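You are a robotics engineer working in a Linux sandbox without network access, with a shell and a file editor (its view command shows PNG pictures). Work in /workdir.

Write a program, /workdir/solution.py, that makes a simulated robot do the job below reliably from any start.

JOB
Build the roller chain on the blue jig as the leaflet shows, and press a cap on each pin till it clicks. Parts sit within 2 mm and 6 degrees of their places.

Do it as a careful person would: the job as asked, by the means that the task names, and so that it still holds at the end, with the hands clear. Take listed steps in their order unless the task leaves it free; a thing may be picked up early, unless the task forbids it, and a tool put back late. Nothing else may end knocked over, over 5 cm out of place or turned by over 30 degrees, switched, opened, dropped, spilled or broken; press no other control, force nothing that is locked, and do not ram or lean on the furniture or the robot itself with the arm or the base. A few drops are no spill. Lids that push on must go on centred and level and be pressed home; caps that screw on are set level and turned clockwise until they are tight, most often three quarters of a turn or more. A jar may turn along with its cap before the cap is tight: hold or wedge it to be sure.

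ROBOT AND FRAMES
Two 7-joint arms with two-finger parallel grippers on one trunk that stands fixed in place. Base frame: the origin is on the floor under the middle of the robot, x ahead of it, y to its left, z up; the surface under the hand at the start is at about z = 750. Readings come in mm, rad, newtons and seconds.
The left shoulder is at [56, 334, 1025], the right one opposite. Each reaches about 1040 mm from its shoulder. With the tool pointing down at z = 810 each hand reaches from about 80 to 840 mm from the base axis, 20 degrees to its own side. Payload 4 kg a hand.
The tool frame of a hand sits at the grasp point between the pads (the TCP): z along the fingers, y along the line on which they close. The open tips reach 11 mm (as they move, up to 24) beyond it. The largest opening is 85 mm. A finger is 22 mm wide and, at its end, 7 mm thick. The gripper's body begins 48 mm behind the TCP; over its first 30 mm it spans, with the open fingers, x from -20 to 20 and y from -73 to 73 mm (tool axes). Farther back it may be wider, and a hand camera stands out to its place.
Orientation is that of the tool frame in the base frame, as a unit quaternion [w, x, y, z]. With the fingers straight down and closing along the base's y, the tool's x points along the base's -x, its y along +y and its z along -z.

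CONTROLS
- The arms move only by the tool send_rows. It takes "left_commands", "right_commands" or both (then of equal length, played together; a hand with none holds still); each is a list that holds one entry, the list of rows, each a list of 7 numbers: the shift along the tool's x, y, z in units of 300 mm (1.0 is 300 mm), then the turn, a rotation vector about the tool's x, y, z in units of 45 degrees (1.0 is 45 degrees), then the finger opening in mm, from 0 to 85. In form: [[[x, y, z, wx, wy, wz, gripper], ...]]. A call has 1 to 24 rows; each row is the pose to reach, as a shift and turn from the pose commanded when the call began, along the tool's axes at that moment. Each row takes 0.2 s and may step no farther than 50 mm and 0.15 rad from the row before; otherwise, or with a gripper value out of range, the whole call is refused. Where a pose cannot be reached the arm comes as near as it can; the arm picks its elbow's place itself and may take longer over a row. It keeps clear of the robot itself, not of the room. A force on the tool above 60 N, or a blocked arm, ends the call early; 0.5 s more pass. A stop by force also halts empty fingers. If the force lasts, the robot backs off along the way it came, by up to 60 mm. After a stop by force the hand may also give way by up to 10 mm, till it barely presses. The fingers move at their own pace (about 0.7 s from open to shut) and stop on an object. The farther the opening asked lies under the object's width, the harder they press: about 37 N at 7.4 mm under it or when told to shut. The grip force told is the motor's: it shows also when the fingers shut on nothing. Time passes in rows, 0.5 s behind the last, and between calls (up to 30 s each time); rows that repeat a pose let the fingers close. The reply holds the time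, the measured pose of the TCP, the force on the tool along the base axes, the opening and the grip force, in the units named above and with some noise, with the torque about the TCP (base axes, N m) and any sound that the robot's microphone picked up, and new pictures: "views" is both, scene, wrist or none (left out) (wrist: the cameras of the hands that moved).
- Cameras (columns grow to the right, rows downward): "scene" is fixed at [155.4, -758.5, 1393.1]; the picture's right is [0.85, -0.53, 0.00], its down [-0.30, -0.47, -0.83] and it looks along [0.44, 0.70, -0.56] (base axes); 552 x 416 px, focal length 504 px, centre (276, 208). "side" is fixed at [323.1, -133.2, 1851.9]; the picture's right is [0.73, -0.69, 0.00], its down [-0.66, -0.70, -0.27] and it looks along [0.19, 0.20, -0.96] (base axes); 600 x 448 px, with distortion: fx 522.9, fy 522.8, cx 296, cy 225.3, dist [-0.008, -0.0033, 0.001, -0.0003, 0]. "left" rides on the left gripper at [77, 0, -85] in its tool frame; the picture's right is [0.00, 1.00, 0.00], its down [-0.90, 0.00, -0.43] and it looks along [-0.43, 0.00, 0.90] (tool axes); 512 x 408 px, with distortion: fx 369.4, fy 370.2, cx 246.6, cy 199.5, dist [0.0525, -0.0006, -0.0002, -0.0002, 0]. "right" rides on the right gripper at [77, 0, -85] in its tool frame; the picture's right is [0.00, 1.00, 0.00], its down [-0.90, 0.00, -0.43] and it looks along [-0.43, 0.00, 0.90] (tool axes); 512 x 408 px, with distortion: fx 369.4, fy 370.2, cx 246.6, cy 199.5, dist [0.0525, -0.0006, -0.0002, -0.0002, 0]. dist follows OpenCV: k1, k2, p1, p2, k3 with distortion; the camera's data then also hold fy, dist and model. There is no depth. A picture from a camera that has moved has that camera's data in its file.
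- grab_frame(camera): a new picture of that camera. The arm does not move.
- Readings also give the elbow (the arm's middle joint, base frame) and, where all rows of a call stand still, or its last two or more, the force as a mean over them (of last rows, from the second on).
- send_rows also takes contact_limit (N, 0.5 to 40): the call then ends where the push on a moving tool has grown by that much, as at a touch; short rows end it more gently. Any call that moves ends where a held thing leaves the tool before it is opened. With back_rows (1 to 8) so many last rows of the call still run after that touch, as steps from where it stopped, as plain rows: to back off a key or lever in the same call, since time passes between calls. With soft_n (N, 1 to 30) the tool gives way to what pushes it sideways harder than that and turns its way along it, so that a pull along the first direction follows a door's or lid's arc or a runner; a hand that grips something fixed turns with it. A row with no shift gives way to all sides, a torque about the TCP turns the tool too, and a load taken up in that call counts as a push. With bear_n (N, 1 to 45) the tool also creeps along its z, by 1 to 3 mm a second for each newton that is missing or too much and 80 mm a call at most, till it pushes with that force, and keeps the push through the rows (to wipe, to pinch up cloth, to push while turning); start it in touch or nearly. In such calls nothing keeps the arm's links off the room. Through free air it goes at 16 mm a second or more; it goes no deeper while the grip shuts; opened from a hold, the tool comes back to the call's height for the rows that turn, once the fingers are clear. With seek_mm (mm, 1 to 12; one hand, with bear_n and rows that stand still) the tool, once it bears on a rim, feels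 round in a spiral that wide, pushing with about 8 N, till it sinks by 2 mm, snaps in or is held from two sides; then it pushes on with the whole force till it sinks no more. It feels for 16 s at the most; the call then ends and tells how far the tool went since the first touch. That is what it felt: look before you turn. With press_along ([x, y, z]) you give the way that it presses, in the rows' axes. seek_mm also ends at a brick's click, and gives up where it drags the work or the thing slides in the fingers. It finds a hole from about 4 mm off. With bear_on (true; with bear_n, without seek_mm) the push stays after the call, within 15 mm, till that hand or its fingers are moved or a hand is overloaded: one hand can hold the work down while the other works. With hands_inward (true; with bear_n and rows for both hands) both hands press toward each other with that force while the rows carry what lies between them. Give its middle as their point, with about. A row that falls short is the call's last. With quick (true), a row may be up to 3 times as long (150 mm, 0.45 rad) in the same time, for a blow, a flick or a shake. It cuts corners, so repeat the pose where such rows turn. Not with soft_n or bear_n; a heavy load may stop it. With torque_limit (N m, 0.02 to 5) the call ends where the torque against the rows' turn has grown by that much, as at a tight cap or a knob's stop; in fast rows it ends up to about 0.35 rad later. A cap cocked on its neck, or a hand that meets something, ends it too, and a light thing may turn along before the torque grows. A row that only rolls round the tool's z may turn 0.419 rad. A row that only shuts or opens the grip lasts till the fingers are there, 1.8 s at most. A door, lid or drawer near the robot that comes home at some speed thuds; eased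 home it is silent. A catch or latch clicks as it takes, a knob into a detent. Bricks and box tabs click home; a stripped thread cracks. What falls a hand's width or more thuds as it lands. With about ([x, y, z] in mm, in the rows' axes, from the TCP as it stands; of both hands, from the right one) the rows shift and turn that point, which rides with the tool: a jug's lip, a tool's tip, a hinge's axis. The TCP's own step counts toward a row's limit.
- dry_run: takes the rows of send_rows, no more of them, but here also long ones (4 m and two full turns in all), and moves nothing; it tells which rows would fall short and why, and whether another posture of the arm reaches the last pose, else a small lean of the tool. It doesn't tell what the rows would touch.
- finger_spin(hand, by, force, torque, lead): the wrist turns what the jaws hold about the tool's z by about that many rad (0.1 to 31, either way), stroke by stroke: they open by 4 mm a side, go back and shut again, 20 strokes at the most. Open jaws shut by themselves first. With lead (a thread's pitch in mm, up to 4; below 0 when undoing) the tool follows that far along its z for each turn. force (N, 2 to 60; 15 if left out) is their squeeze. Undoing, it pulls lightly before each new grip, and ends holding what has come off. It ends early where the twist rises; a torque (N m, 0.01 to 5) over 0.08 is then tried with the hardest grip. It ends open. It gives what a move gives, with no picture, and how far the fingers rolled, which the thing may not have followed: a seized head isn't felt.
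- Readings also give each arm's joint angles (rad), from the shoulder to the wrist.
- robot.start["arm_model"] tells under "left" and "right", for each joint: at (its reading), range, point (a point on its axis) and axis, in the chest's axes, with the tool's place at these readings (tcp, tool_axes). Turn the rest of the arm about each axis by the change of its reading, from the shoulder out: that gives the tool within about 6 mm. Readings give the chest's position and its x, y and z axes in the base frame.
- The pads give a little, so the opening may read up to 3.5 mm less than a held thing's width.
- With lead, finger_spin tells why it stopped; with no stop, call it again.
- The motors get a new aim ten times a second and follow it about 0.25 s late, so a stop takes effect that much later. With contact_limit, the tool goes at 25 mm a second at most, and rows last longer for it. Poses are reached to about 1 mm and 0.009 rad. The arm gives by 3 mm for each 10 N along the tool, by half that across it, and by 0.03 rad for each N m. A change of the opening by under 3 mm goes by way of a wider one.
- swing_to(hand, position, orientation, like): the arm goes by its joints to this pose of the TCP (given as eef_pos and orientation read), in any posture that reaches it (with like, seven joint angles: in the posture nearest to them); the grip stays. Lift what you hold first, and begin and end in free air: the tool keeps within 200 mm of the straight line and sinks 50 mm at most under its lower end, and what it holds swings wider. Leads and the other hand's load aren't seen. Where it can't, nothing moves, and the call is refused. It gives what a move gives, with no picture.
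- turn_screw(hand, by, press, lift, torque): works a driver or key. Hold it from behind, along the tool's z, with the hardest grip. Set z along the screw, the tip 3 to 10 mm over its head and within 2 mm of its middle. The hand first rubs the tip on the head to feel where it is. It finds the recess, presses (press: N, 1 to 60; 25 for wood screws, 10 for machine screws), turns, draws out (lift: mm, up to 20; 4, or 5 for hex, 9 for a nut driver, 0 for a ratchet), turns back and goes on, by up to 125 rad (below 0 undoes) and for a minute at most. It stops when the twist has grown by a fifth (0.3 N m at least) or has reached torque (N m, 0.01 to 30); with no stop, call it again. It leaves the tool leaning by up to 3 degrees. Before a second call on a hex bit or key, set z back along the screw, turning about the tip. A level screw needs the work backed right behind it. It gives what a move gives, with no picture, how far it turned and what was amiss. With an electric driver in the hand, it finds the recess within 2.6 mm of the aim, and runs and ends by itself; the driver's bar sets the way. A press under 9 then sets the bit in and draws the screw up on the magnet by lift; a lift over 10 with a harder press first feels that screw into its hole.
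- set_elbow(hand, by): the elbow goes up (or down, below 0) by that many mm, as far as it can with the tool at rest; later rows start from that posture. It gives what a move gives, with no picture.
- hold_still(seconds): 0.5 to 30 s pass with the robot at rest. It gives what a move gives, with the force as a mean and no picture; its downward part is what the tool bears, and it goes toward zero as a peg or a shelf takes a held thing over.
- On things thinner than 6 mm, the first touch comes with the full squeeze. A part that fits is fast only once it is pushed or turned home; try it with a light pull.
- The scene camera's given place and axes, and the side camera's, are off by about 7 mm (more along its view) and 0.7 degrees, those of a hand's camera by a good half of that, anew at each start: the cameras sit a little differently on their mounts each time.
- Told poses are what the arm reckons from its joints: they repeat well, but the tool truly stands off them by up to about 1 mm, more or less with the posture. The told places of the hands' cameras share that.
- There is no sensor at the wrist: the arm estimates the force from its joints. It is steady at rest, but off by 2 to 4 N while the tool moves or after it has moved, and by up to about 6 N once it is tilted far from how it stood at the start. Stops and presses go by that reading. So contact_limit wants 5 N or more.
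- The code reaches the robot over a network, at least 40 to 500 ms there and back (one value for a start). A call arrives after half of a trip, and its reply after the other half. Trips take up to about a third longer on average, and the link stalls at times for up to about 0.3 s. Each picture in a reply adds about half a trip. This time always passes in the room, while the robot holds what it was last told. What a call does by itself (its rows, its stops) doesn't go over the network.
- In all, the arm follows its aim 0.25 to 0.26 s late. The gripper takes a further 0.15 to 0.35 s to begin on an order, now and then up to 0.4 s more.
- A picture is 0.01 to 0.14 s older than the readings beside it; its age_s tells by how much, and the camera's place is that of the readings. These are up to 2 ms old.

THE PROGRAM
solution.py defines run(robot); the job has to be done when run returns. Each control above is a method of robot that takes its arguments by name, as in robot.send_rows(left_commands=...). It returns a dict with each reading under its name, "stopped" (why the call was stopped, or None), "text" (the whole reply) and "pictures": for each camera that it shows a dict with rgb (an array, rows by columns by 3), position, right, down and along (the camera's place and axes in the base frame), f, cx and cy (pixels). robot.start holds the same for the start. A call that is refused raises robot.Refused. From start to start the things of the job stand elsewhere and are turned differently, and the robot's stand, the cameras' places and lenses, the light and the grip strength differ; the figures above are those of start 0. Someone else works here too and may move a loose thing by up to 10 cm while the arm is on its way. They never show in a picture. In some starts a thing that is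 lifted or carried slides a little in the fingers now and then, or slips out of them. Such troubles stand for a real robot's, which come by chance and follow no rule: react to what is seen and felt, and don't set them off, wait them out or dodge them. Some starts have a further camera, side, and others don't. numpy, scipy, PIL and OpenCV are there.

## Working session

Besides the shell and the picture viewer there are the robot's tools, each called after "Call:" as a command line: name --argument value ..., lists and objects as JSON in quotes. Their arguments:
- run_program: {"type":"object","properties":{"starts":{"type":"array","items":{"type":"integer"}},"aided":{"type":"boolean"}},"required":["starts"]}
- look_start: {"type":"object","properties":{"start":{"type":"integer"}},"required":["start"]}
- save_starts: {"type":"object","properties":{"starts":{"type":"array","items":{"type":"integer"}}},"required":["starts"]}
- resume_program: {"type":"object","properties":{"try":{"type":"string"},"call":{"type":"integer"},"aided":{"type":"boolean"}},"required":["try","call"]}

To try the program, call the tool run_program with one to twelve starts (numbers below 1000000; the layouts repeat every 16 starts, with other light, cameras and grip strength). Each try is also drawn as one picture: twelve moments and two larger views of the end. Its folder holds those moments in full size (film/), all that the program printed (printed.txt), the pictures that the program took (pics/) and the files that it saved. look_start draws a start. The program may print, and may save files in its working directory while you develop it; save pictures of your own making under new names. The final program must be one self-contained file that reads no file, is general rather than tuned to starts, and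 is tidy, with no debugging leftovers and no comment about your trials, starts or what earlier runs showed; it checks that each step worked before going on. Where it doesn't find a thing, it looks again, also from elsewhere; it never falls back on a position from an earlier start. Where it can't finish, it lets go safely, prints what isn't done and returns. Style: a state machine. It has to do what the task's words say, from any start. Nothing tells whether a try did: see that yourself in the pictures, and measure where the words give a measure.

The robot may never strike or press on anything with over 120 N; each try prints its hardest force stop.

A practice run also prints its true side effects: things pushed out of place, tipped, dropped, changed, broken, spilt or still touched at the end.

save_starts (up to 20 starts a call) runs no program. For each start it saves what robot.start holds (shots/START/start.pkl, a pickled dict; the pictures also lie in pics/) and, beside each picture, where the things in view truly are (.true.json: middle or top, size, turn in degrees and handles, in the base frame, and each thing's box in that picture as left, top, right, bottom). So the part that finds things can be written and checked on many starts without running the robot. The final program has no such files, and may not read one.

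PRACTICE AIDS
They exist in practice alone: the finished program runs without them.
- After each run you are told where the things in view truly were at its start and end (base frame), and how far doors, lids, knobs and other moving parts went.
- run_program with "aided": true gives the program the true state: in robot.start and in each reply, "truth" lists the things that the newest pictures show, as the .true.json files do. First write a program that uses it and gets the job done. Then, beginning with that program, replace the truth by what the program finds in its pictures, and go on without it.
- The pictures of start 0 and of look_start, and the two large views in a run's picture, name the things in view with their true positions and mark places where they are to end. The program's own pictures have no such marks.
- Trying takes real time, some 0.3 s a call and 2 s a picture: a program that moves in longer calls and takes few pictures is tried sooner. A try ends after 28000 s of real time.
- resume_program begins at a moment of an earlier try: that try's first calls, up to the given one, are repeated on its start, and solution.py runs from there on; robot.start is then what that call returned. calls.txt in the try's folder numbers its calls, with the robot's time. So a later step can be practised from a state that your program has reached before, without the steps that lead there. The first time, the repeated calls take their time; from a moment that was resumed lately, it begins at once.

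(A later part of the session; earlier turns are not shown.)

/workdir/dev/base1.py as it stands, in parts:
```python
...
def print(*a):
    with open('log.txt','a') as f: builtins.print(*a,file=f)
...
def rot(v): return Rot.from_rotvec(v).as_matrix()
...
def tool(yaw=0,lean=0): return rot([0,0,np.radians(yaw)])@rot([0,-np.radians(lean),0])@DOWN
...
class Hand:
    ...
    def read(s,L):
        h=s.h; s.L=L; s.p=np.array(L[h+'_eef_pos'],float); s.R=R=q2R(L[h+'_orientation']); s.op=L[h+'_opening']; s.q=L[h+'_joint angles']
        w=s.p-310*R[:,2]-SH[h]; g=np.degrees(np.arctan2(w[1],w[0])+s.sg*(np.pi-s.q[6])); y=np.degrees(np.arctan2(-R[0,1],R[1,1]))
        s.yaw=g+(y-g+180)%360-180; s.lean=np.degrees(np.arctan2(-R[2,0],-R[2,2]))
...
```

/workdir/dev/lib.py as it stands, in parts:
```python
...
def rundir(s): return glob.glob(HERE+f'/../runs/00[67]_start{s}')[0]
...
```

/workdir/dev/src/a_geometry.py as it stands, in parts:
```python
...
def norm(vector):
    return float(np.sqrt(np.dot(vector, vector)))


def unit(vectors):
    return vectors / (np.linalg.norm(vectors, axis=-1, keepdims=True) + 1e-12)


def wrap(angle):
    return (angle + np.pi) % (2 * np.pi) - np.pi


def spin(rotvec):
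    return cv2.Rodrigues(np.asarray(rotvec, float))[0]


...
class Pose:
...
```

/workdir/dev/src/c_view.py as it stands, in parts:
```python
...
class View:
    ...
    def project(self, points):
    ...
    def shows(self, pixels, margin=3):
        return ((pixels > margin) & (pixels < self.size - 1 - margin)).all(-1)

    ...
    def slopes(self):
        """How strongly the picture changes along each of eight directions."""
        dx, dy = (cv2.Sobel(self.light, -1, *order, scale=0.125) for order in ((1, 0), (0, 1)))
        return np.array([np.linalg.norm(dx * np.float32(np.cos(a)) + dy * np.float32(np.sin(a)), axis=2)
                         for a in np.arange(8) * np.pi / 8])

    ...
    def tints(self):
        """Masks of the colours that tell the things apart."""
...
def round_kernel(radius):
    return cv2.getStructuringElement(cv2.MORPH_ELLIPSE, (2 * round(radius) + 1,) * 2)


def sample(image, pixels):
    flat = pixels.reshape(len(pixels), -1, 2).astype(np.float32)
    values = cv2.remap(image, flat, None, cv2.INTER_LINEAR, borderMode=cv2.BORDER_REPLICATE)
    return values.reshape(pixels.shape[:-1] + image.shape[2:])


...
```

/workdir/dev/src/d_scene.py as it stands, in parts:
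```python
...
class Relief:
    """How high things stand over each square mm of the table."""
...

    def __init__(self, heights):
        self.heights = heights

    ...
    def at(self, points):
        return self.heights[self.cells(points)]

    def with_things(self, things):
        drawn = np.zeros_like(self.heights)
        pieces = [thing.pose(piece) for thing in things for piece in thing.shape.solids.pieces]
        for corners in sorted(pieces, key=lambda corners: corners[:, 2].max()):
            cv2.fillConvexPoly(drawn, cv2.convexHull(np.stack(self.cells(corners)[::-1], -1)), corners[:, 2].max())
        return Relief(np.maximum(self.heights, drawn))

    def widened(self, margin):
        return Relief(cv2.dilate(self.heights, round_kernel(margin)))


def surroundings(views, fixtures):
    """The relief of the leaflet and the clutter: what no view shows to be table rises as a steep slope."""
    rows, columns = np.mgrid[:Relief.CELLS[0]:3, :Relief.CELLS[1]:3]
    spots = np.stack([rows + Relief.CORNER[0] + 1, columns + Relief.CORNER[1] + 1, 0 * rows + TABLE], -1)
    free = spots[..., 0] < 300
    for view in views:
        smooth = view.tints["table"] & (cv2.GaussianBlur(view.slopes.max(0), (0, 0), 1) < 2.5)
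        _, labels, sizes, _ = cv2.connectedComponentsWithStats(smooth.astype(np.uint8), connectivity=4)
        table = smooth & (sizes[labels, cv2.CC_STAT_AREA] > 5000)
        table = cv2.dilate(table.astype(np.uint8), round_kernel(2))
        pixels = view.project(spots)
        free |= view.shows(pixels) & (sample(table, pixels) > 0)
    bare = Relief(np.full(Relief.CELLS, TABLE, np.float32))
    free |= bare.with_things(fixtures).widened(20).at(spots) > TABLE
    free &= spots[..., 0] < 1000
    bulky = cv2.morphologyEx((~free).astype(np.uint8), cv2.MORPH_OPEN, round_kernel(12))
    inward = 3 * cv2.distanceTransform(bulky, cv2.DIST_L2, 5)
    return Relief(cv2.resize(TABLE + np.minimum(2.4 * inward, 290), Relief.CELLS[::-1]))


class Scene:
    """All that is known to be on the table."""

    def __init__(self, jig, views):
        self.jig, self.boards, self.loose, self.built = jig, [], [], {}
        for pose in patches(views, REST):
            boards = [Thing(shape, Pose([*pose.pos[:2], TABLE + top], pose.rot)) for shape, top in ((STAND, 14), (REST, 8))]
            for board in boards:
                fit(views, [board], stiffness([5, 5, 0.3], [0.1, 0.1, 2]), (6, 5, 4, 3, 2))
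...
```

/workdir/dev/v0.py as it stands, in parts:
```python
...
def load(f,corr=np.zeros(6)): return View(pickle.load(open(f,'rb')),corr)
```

View /workdir/pics/b.png

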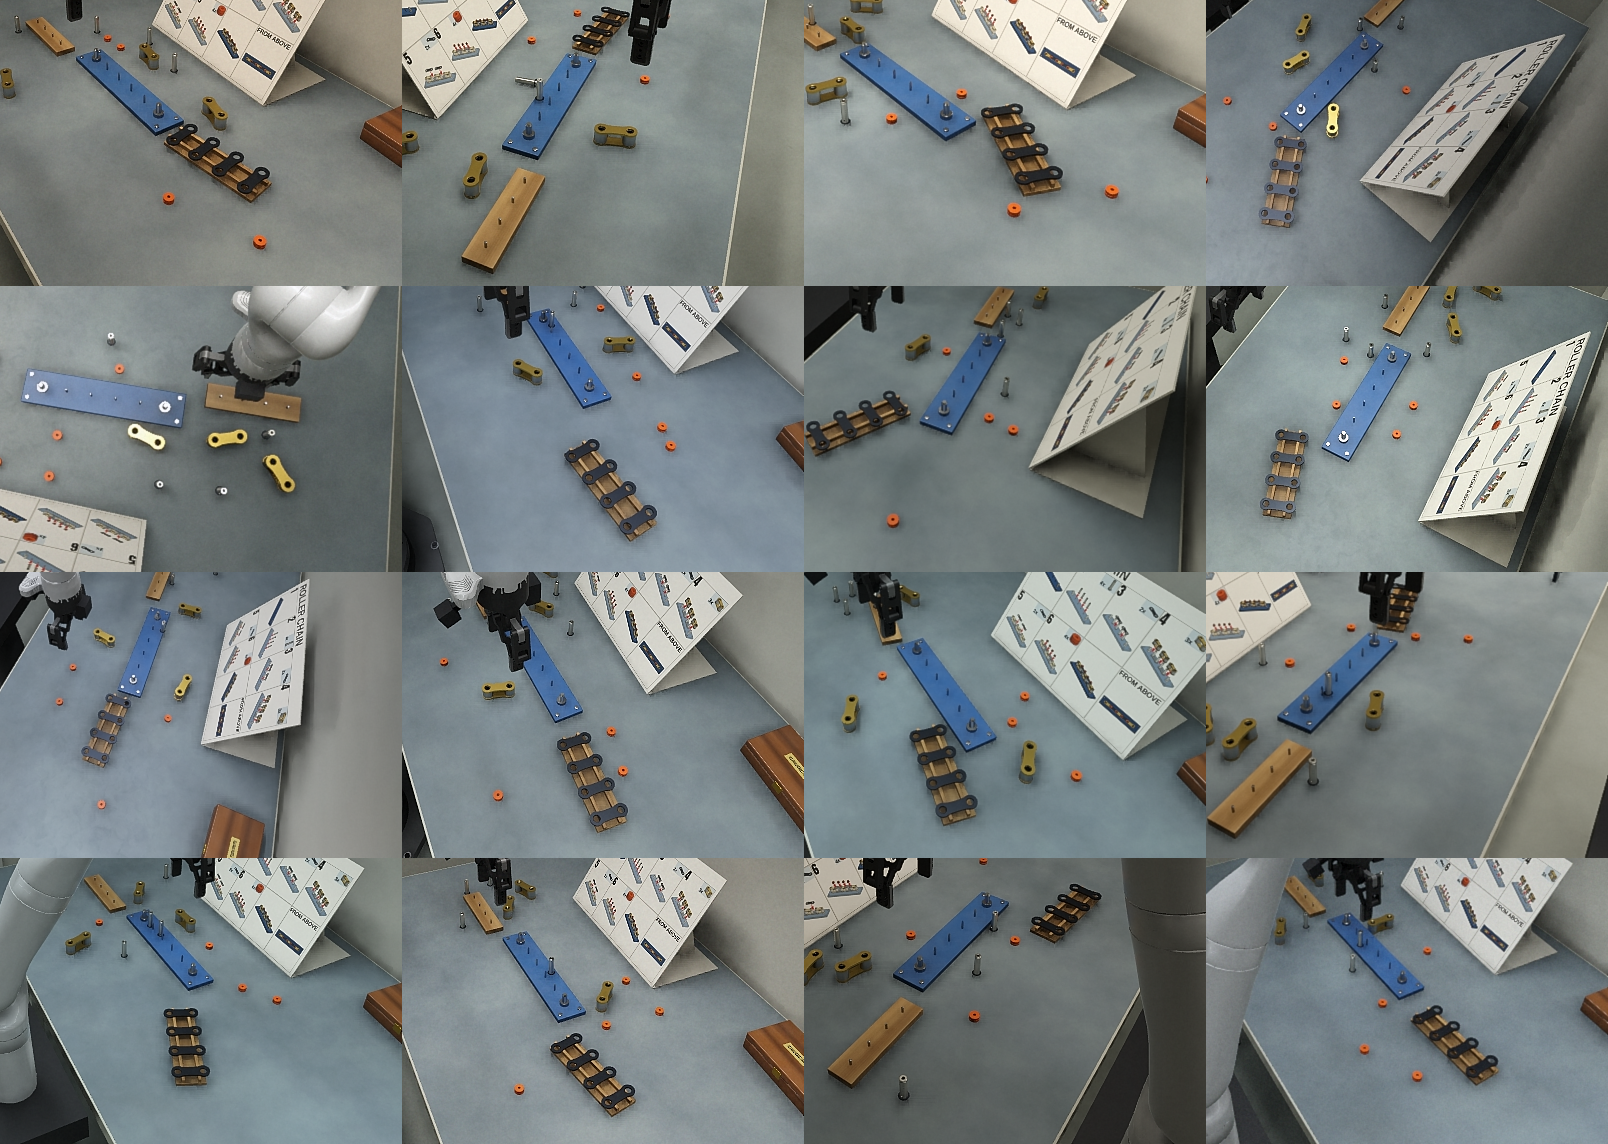

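```bash
cd /workdir/dev; python3 - <<'E'
p='src/d_scene.py'; s=open(p).read()
a=s.index('def surroundings'); b=s.index('class Scene')
s=s[:a]+'''def surroundings(views, fixtures):
    """The relief of what no view shows to be table: clutter rises from its sides, the leaflet from its foot."""
    rows, columns = np.mgrid[:Relief.CELLS[0]:3, :Relief.CELLS[1]:3]
    spots = np.stack([rows + Relief.CORNER[0] + 1, columns + Relief.CORNER[1] + 1, 0 * rows + TABLE], -1)
    free = (spots[..., 0] < 300) | (Relief().with_things(fixtures).widened(20).at(spots) > TABLE)
    paper = np.zeros_like(free)
    for view in views:
        smooth = view.tints["table"] & (cv2.GaussianBlur(view.slopes.max(0), (0, 0), 1) < 2.5)
        _, labels, sizes, _ = cv2.connectedComponentsWithStats(smooth.astype(np.uint8), connectivity=4)
        table = cv2.dilate((smooth & (sizes[labels, cv2.CC_STAT_AREA] > 5000)).astype(np.uint8), round_kernel(2))
        pixels = view.project(spots)
        free |= view.shows(pixels) & (sample(table, pixels) > 0) & (spots[..., 0] < 1000)
        paper |= view.shows(pixels) & (sample(view.tone, pixels).min(-1) > 1.2)
    bulky = cv2.morphologyEx((~free).astype(np.uint8), cv2.MORPH_OPEN, round_kernel(12))
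    paper = cv2.morphologyEx(paper * bulky, cv2.MORPH_OPEN, round_kernel(4))
    clutter = np.minimum(7 * cv2.distanceTransform(bulky, cv2.DIST_L2, 5), 80)
    leaflet = np.minimum(7 * np.cumsum(bulky * (np.cumsum(paper, axis=0) > 0), axis=0), 290)
    return Relief(cv2.resize(np.float32(TABLE + np.maximum(clutter, leaflet)), Relief.CELLS[::-1]))


'''+s[b:]
s=s.replace('''    def __init__(self, heights):
        self.heights = heights''','''    def __init__(self, heights=None):
        self.heights = np.full(self.CELLS, TABLE, np.float32) if heights is None else heights''')
open(p,'w').write(s)
E
cat > t13.py <<'E'
from lib import *
st=pickle.load(open('../shots/0/start.pkl','rb')); print(json.dumps(st['arm_model']['left'],default=lambda a:np.round(a,3).tolist())[:1500])
L=pickle.load(open(rundir(3)+'/log.pk','rb')); print(type(L),len(L),L[0] if isinstance(L[0],(tuple,list)) else L[0].keys())
E
python3 t13.py | cut -c1-1800
```

```text
{"at": [-0.72623, 0.40753, -1.20288, 1.44827, 0.37909, 1.5399, 2.68205], "range": [[-3.05433, 3.05433], [-2.19911, 2.19911], [-3.05433, 3.05433], [0.03491, 2.53073], [-3.05433, 3.05433], [-2.04204, 2.04204], [-3.05433, 3.05433]], "point": [[60.0, 330.0, -128.4], [56.4, 334.0, 0.0], [114.5, 394.2, 193.1], [174.3, 444.2, 388.7], [358.6, 346.6, 384.9], [453.5, 299.6, 381.8], [453.6, 299.3, 214.4]], "axis": [[0.0, 0.0, -1.0], [-0.6641, 0.7476, 0.0], [0.2964, 0.2632, 0.9181], [0.4016, 0.8378, -0.3699], [0.8963, -0.4425, -0.0293], [0.4427, 0.8967, 0.0], [0.0015, -0.0007, -1.0]], "slides": [false, false, false, false, false, false, false], "tcp": [453.8, 299.2, 72.3], "tool_axes": [[-1.0, -0.0009, -0.0015], [-0.0009, 1.0, -0.0007], [0.0015, -0.0007, -1.0]]}
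<class 'tuple'> 2 [('left', array([ 400.7,  389.9, 1049.8]), array([[-0.97, -0.26,  0.  ],
       [-0.26,  0.97, -0.  ],
       [-0.  , -0.  , -1.  ]]), [-0.456, 0.113, -0.309, 1.733, 0.033, 1.297, 3.019], [98.0, 355.0, 1443.0]), ('right', array([ 399.7, -130.9, 1049.8]), array([[-1., -0.,  0.],
       [-0.,  1.,  0.],
       [-0.,  0., -1.]]), [-0.33, 0.532, -1.365, 1.578, 0.524, 1.461, 2.075], [253.9, -407.0, 1390.0]), ('left', array([ 621.2,  389.1, 1018.8]), array([[-0.95, -0.26,  0.16],
       [-0.26,  0.97,  0.05],
       [-0.17,  0.  , -0.99]]), [-0.264, 0.534, -0.3, 1.269, 0.209, 1.199, 2.833], [264.0, 391.0, 1388.1]), ('right', array([ 620.5, -130. , 1019.3]), array([[-0.99,  0.  ,  0.17],
       [-0.  ,  1.  , -0.01],
       [-0.17, -0.01, -0.99]]), [-0.093, 0.827, -1.124, 1.105, 0.857, 1.482, 2.292], [364.0, -367.2, 1314.0]), ('left', array([ 620.1,  131.1, 1021. ]), array([[-0.98, -0.  ,  0.17],
       [-0.  ,  1.  , -0.  ],
       [-0.17, -0.  , -0.98]]), [0.188, 0.616, -0.358, 1.131, 0.293, 1.276, 2.608], [298.2, 291.0, 1368.9]), ('right', array([ 619.9, -389.8, 1019.8]), array([[-0.95,  0.26,  0.16],
       [ 0.26,  0.97, -0.05],
       [-0.17, -0.  , -0.99]]), [-0.644, 0.77, -1.176, 1.258, 0.81, 1.405, 2.438], [285.0, -511.0, 1331.1]), ('left', array([ 401.1,  129.5, 1049.9]), array([[-1.,  0.,  0.],
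       [ 0.,  1.,  0.],
       [-0.,  0., -1.]]), [0.162, 0.251, -0.473, 1.587, 0.119, 1.332, 2.492], [161.1, 319.0, 1432.8]), ('right', array([ 400. , -390.3, 1049.8]), array([[-0.97,  0.26, -0.  ],
       [ 0.26,  0.97,  0.  ],
       [ 0.  , -0.  , -1.  ]]), [-1.222, 0.476, -1.529, 1.71, 0.48, 1.429, 2.505], [113.0, -509.9, 1402.1]), ('left', array([400.2, 469.8, 949.3]), array([[ 0., -1.,  0.],
       [-1., -0., -0.],
       [ 0., -0., -1.]]), [-0.335, 0.251, 0.075, 1.904, -0.026, 0.986, 1.991], [157.1, 370.2, 1431.8]), ('right', array([ 400.1, -470.5,  950.4]), array([[ 0.,  1., -0.],
       [ 1., -0.,  0.],
       [-0., -0., -1.]]), [-1.126, 0.428, -0.998, 1.871, 0.41, 1.068, 1.532], [126.1, -487.0, 1410.0]), ('left', array([400.4, 469.2, 949.1]), array([[-0., -1.,  0.],
       [-1.,  0.,  0.],
       [-0., -0., -1.]]), [-0.333, 0.25, 0.073, 1.908, -0.023, 0.981, 1.988], [157.0, 369.0, 1431.9]), ('right', array([ 400. , -470.6,  950.7]), array([[ 0.,  1., -0.],
       [ 1., -0., -0.],
       [-0., -0., -1.]]), [-1.127, 0.426, -0.998, 1.873, 0.41, 1.068, 1.534], [124.9, -486.1, 1409.8]), ('left', array([588. , -34.6, 900.1]), array([[ 0., -1.,  0.],
       [-1., -0.,  0.],
       [-0., -0., -1.]]), [0.583, 0.922, -0.054, 0.874, 0.047, 1.344, 0.941], [342.8, 150.2, 1279.1]), ('left', array([587.9, -34.3, 860. ]), array([[ 1.  , -0.01, -0.  ],
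       [-0.01, -1.  , -0.  ],
       [-0.  ,  0.  , -1.  ]]), [0.714, 0.958, 0.286, 0.946, -0.248, 1.267, -0.466], [324.9, 108.0, 1264.8]), ('left', array([587.3, -34.4, 859.9]), array([[-0.01,  1.  ,  0.  ],
       [ 1.  ,  0.01, -0.  ],
       [-0.  ,  0.  , -1.  ]]), [0.836, 0.99, 0.595, 0.965, -0.504, 1.307, -1.915], [301.8, 71.9, 1252.9]), ('left', array([565. ,   3. , 859.9]), array([[-0.,  1.,  0.],
       [ 1.,  0., -0.],
       [-0.,  0., -1.]]), [0.862, 0.902, 0.623, 1.176, -0.511, 1.21, -1.824], [281.2, 82.1, 1282.2]), ('left', array([565.9,   3.2, 795.6]), array([[-0.,  1.,  0.],
       [ 1.,  0., -0.],
       [-0.,  0., -1.]]), [0.85, 0.983, 0.585, 1.23, -0.548, 1.082, -1.792], [297.1, 69.9, 1254.9]), ('left', array([565.4,   3.6, 785.5]), array([[-0.,  1.,  0.],
       [ 1.,  0.,  0.],
       [-0.,  0., -1.]]), [0.85, 0.997, 0.579, 1.237, -0.553, 1.063, -1.789], [299.0, 68.2, 1250.9]), ('left', array([565.8,   3. , 859. ]), array([[-0.,  1.,  0.],
       [ 1.,  0., -0.],
       [-0.,  0., -1.]]), [0.855, 0.904, 0.609, 1.171, -0.501, 1.21, -1.829], [283.1, 83.2, 1282.0]), ('left', array([425.1, -23.7, 859.2]), array([[ 0.39, -0.92,  0.  ],
       [-0.92, -0.39, -0.  ],
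       [ 0.  , -0.  , -1.  ]]), [0.719, 0.66, -0.079, 1.559, 0.061, 0.923, 0.351], [257.0, 165.0, 1358.1]), ('left', array([653. ,  -1.6, 859.9]), array([[ 0.87, -0.49, -0.  ],
       [-0.49, -0.87, -0.  ],
       [-0.  ,  0.  , -1.  ]]), [0.527, 1.075, 0.077, 0.67, -0.073, 1.4, 0.04], [383.1, 148.0, 1224.0]), ('left', array([751.1,   0.9, 859. ]), array([[ 0.85, -0.44,  0.3 ],
       [-0.41, -0.9 , -0.15],
       [ 0.34,  0.  , -0.94]]), [0.466, 1.028, 0.073, 0.84, -0.089, 0.934, 0.052], [383.9, 172.8, 1242.2]), ('left', array([540.7,  79.3, 859.1]), array([[ 0.89, -0.46,  0.  ],
       [-0.46, -0.89, -0.  ],
       [ 0.  ,  0.  , -1.  ]]), [0.525, 0.721, 0.084, 1.431, -0.068, 0.99, 0.058], [303.1, 194.9, 1340.8]), ('left', array([622.4, 155.8, 860.2]), array([[ 0.95, -0.3 , -0.01],
       [-0.3 , -0.95, -0.  ],
       [-0.01,  0.  , -1.  ]]), [0.358, 0.824, 0.122, 1.213, -0.103, 1.115, 0.08], [352.1, 227.0, 1310.1]), ('left', array([492.8, 341. , 859.3]), array([[ 1.  ,  0.02, -0.  ],
       [ 0.02, -1.  ,  0.  ],
       [-0.  , -0.  , -1.  ]]), [0.112, 0.522, 0.197, 1.834, -0.134, 0.799, 0.138], [270.1, 312.0, 1389.1]), ('left', array([ 400.3,  469.7, 1050.2]), array([[ 0.01, -1.  ,  0.  ],
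       [-1.  , -0.01,  0.  ],
       [ 0.  , -0.  , -1.  ]]), [-0.394, 0.15, -0.002, 1.682, 0.0, 1.306, 1.96], [116.0, 359.0, 1441.0]), ('right', array([ 588.7, -155.5,  898.9]), array([[-0.,  1.,  0.],
       [ 1.,  0.,  0.],
       [ 0.,  0., -1.]]), [-0.059, 0.836, -0.759, 1.293, 0.574, 1.23, 0.853], [368.0, -356.0, 1310.0]), ('right', array([ 588. , -155.3,  858.6]), array([[ 1., -0., -0.],
       [-0., -1.,  0.],
       [-0., -0., -1.]]), [0.122, 0.789, -0.358, 1.353, 0.288, 1.052, -0.527], [356.0, -299.1, 1323.0]), ('right', array([ 587.9, -154.8,  858.5]), array([[ 0.01, -1.  , -0.  ],
       [-1.  , -0.01,  0.  ],
       [-0.  ,  0.  , -1.  ]]), [0.344, 0.752, 0.047, 1.367, -0.04, 1.025, -1.854], [332.9, -238.1, 1331.9]), ('right', array([ 566. , -193.2,  858.6]), array([[ 0.01, -1.  , -0.  ],
       [-1.  , -0.01,  0.  ],
       [-0.  ,  0.  , -1.  ]]), [0.276, 0.689, 0.026, 1.497, -0.021, 0.956, -1.81], [318.9, -262.1, 1349.9]), ('right', array([ 566.1, -193.4,  793.3]), array([[ 0.01, -1.  , -0.  ],
       [-1.  , -0.01,  0.  ],
       [-0.  ,  0.  , -1.  ]]), [0.278, 0.789, 0.031, 1.55, -0.033, 0.805, -1.799], [349.0, -253.0, 1321.0]), ('right', array([ 566.2, -193.5,  785.5]), array([[ 0.01, -1.  , -0.  ],
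       [-1.  , -0.01,  0.  ],
       [-0.  ,  0.  , -1.  ]]), [0.279, 0.801, 0.033, 1.555, -0.035, 0.787, -1.798], [352.0, -251.9, 1316.9]), ('right', array([ 566.3, -192.4,  860.4]), array([[ 0.01, -1.  , -0.  ],
       [-1.  , -0.01, -0.  ],
       [ 0.  ,  0.  , -1.  ]]), [0.291, 0.688, 0.047, 1.492, -0.035, 0.963, -1.801], [317.9, -258.1, 1349.9]), ('right', array([ 533.4, -480.1,  860.9]), array([[ 0.96, -0.29, -0.  ],
       [-0.29, -0.96,  0.  ],
       [-0.  ,  0.  , -1.  ]]), [-0.494, 0.661, -0.297, 1.588, 0.227, 0.929, -0.176], [283.0, -457.2, 1357.9]), ('right', array([ 714.7, -428.7,  859.5]), array([[ 0.84,  0.54, -0.  ],
       [ 0.54, -0.84, -0.  ],
       [-0.  ,  0.  , -1.  ]]), [-0.291, 1.059, -0.44, 0.787, 0.394, 1.36, 0.546], [407.9, -441.0, 1233.0]), ('right', array([ 686.1, -385.3,  859.9]), array([[ 0.84,  0.54, -0.  ],
       [ 0.54, -0.84, -0.01],
       [-0.  ,  0.01, -1.  ]]), [-0.278, 0.969, -0.471, 1.0, 0.412, 1.255, 0.433], [390.0, -430.1, 1265.0]), ('right', array([ 657.8, -339.2,  861.3]), array([[ 0.84,  0.54, -0.  ],
       [ 0.54, -0.84, -0.01],
       [-0.  ,  0.01, -1.  ]]), [-0.232, 0.895, -0.471, 1.161, 0.4, 1.175, 0.333], [376.0, -411.1, 1290.0]), ('right', array([ 426.8, -309.7,  861.1]), array([[ 1.  ,  0.07,  0.01],
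       [ 0.07, -1.  ,  0.  ],
       [ 0.01,  0.  , -1.  ]]), [-0.25, 0.44, -0.401, 2.033, 0.26, 0.712, -0.248], [230.0, -379.1, 1407.0]), ('right', array([ 628.9, -293.4,  860.2]), array([[ 0.84,  0.54, -0.01],
       [ 0.54, -0.84, -0.  ],
       [-0.01,  0.  , -1.  ]]), [-0.183, 0.843, -0.485, 1.283, 0.4, 1.117, 0.23], [366.0, -392.9, 1307.2]), ('right', array([ 562.5, -285.2,  860.7]), array([[ 1.  ,  0.09, -0.  ],
       [ 0.09, -1.  , -0.  ],
       [-0.  ,  0.  , -1.  ]]), [-0.14, 0.688, -0.372, 1.559, 0.288, 0.953, -0.23], [321.9, -373.1, 1350.8]), ('right', array([ 666.2, -184.6,  859.4]), array([[ 0.6, -0.8, -0. ],
       [-0.8, -0.6, -0. ],
       [-0. ,  0. , -1. ]]), [0.192, 0.915, -0.101, 1.031, 0.089, 1.206, -1.206], [388.0, -271.8, 1282.1]), ('right', array([ 487.1, -119. ,  860.6]), array([[ 0.24,  0.97,  0.01],
       [ 0.97, -0.24, -0.  ],
       [-0.  ,  0.01, -1.  ]]), [0.042, 0.705, -0.674, 1.665, 0.525, 0.956, 0.419], [330.1, -325.1, 1348.3]), ('right', array([ 399.2, -468.7, 1051.2]), array([[-0.,  1., -0.],
       [ 1.,  0.,  0.],
       [ 0.,  0., -1.]]), [-1.159, 0.269, -0.976, 1.656, 0.225, 1.339, 1.721], [95.1, -431.0, 1432.2])]
```

```bash
cd /workdir/dev; cat > t13.py <<'E'
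from lib import *
def wrist_angles(tool,side,elbow=None,sw=0):
    sh=np.array([58,335*side,1025.]); z=tool.rot[:,2]; w=tool.pos-310*z-sh; d=norm(w); u=w/d
    a=(420.8**2-314.4**2+d*d)/(2*d); up=spin(-side*sw*u)@unit(Z-u*u[2])
    e=a*u+np.sqrt(max(420.8**2-a*a,1))*up if elbow is None else elbow-sh
    f=unit(w-e); h=unit(np.cross(e,f)); b=unit(np.cross(f,z))
    ev=e-u*(e@u); s=-side*np.arctan2(np.cross(unit(Z-u*u[2]),ev)@u,unit(Z-u*u[2])@ev)
    return np.array([np.arctan2(np.cross(h,b)@f,h@b),np.arccos(f@z),side*np.arctan2(-b@tool.rot[:,0],-b@tool.rot[:,1])]),s,d
E={1:[],-1:[]}
for s in range(16):
    if s==10: continue
    for h,p,R,q,el in pickle.load(open(rundir(s)+'/log.pk','rb'))[0]:
        side=1 if h=='left' else -1
        a,sw,d=wrist_angles(Pose(p,R),side,np.array(el)); b=wrist_angles(Pose(p,R),side)[0]
        E[side].append(np.r_[q[4:],a,b,sw,d])
for k,e in E.items():
    e=np.array(e); print(k); print(e[::60])
    for sg in(1,-1): print(sg,np.percentile(wrap(e[:,:3]-sg*e[:,3:6]),[0,50,100],axis=0).T.tolist().__repr__()[:0],np.percentile(wrap(e[:,:3]-sg*e[:,3:6]),[0,50,100],axis=0).T.ravel())
    print('nominal',np.percentile(wrap(e[:,3:6]-e[:,6:9]),[0,50,100],axis=0).T.ravel(),'swivel',np.percentile(e[:,9],[0,5,50,95,100]))
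E
python3 t13.py
```

```text
1
[[  0.27   1.34   2.75   0.26   1.34   2.73   0.     1.3    3.04   0.35 482.02]
 [ -0.01   1.3    1.99  -0.01   1.3    1.96  -0.     1.3    1.96  -0.01 496.15]
 [  0.29   1.28   2.61   0.32   1.29   2.59   0.07   1.26   2.75   0.26 625.43]
 [  0.04   1.33   2.57   0.05   1.33   2.55   0.     1.33   2.6    0.06 521.61]
 [  0.1    1.25   0.97   0.12   1.26   0.95  -0.     1.26   1.02   0.12 640.07]]
1  [-0.05 -0.02  0.03 -0.02 -0.    0.01  0.01  0.02  0.04]
-1  [-1.31 -0.01  1.79  1.36  2.36  3.03 -3.08 -0.16  3.13]
nominal [-0.65  0.    0.82 -0.02  0.    0.25 -0.62 -0.    0.51] swivel [-0.61 -0.48  0.    0.47  0.9 ]
-1
[[  0.17   1.34   2.44  -0.17   1.34   2.42   0.     1.33   2.6    0.22 520.5 ]
 [  0.     0.91  -0.27  -0.02   0.91  -0.3   -0.     0.91  -0.28   0.02 519.43]
 [  0.04   1.24  -0.47  -0.07   1.24  -0.49   0.     1.25  -0.45   0.07 658.  ]
 [  0.55   1.28   2.6   -0.56   1.29   2.57  -0.04   1.18   2.94   0.54 592.87]
 [  0.19   0.79  -0.18  -0.21   0.79  -0.21  -0.01   0.78  -0.01   0.15 449.05]
 [ -0.18   0.8   -1.9    0.16   0.8   -1.93   0.     0.8   -2.05  -0.11 528.17]]
1  [-1.03  0.3   1.8  -0.02 -0.    0.01  0.01  0.02  0.04]
-1  [-0.05 -0.02  0.03  1.27  2.14  3.01 -3.1  -0.31  3.12]
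nominal [-0.83 -0.15  0.51 -0.04  0.01  0.26 -0.61 -0.12  0.39] swivel [-0.41 -0.23  0.14  0.65  0.91]
```

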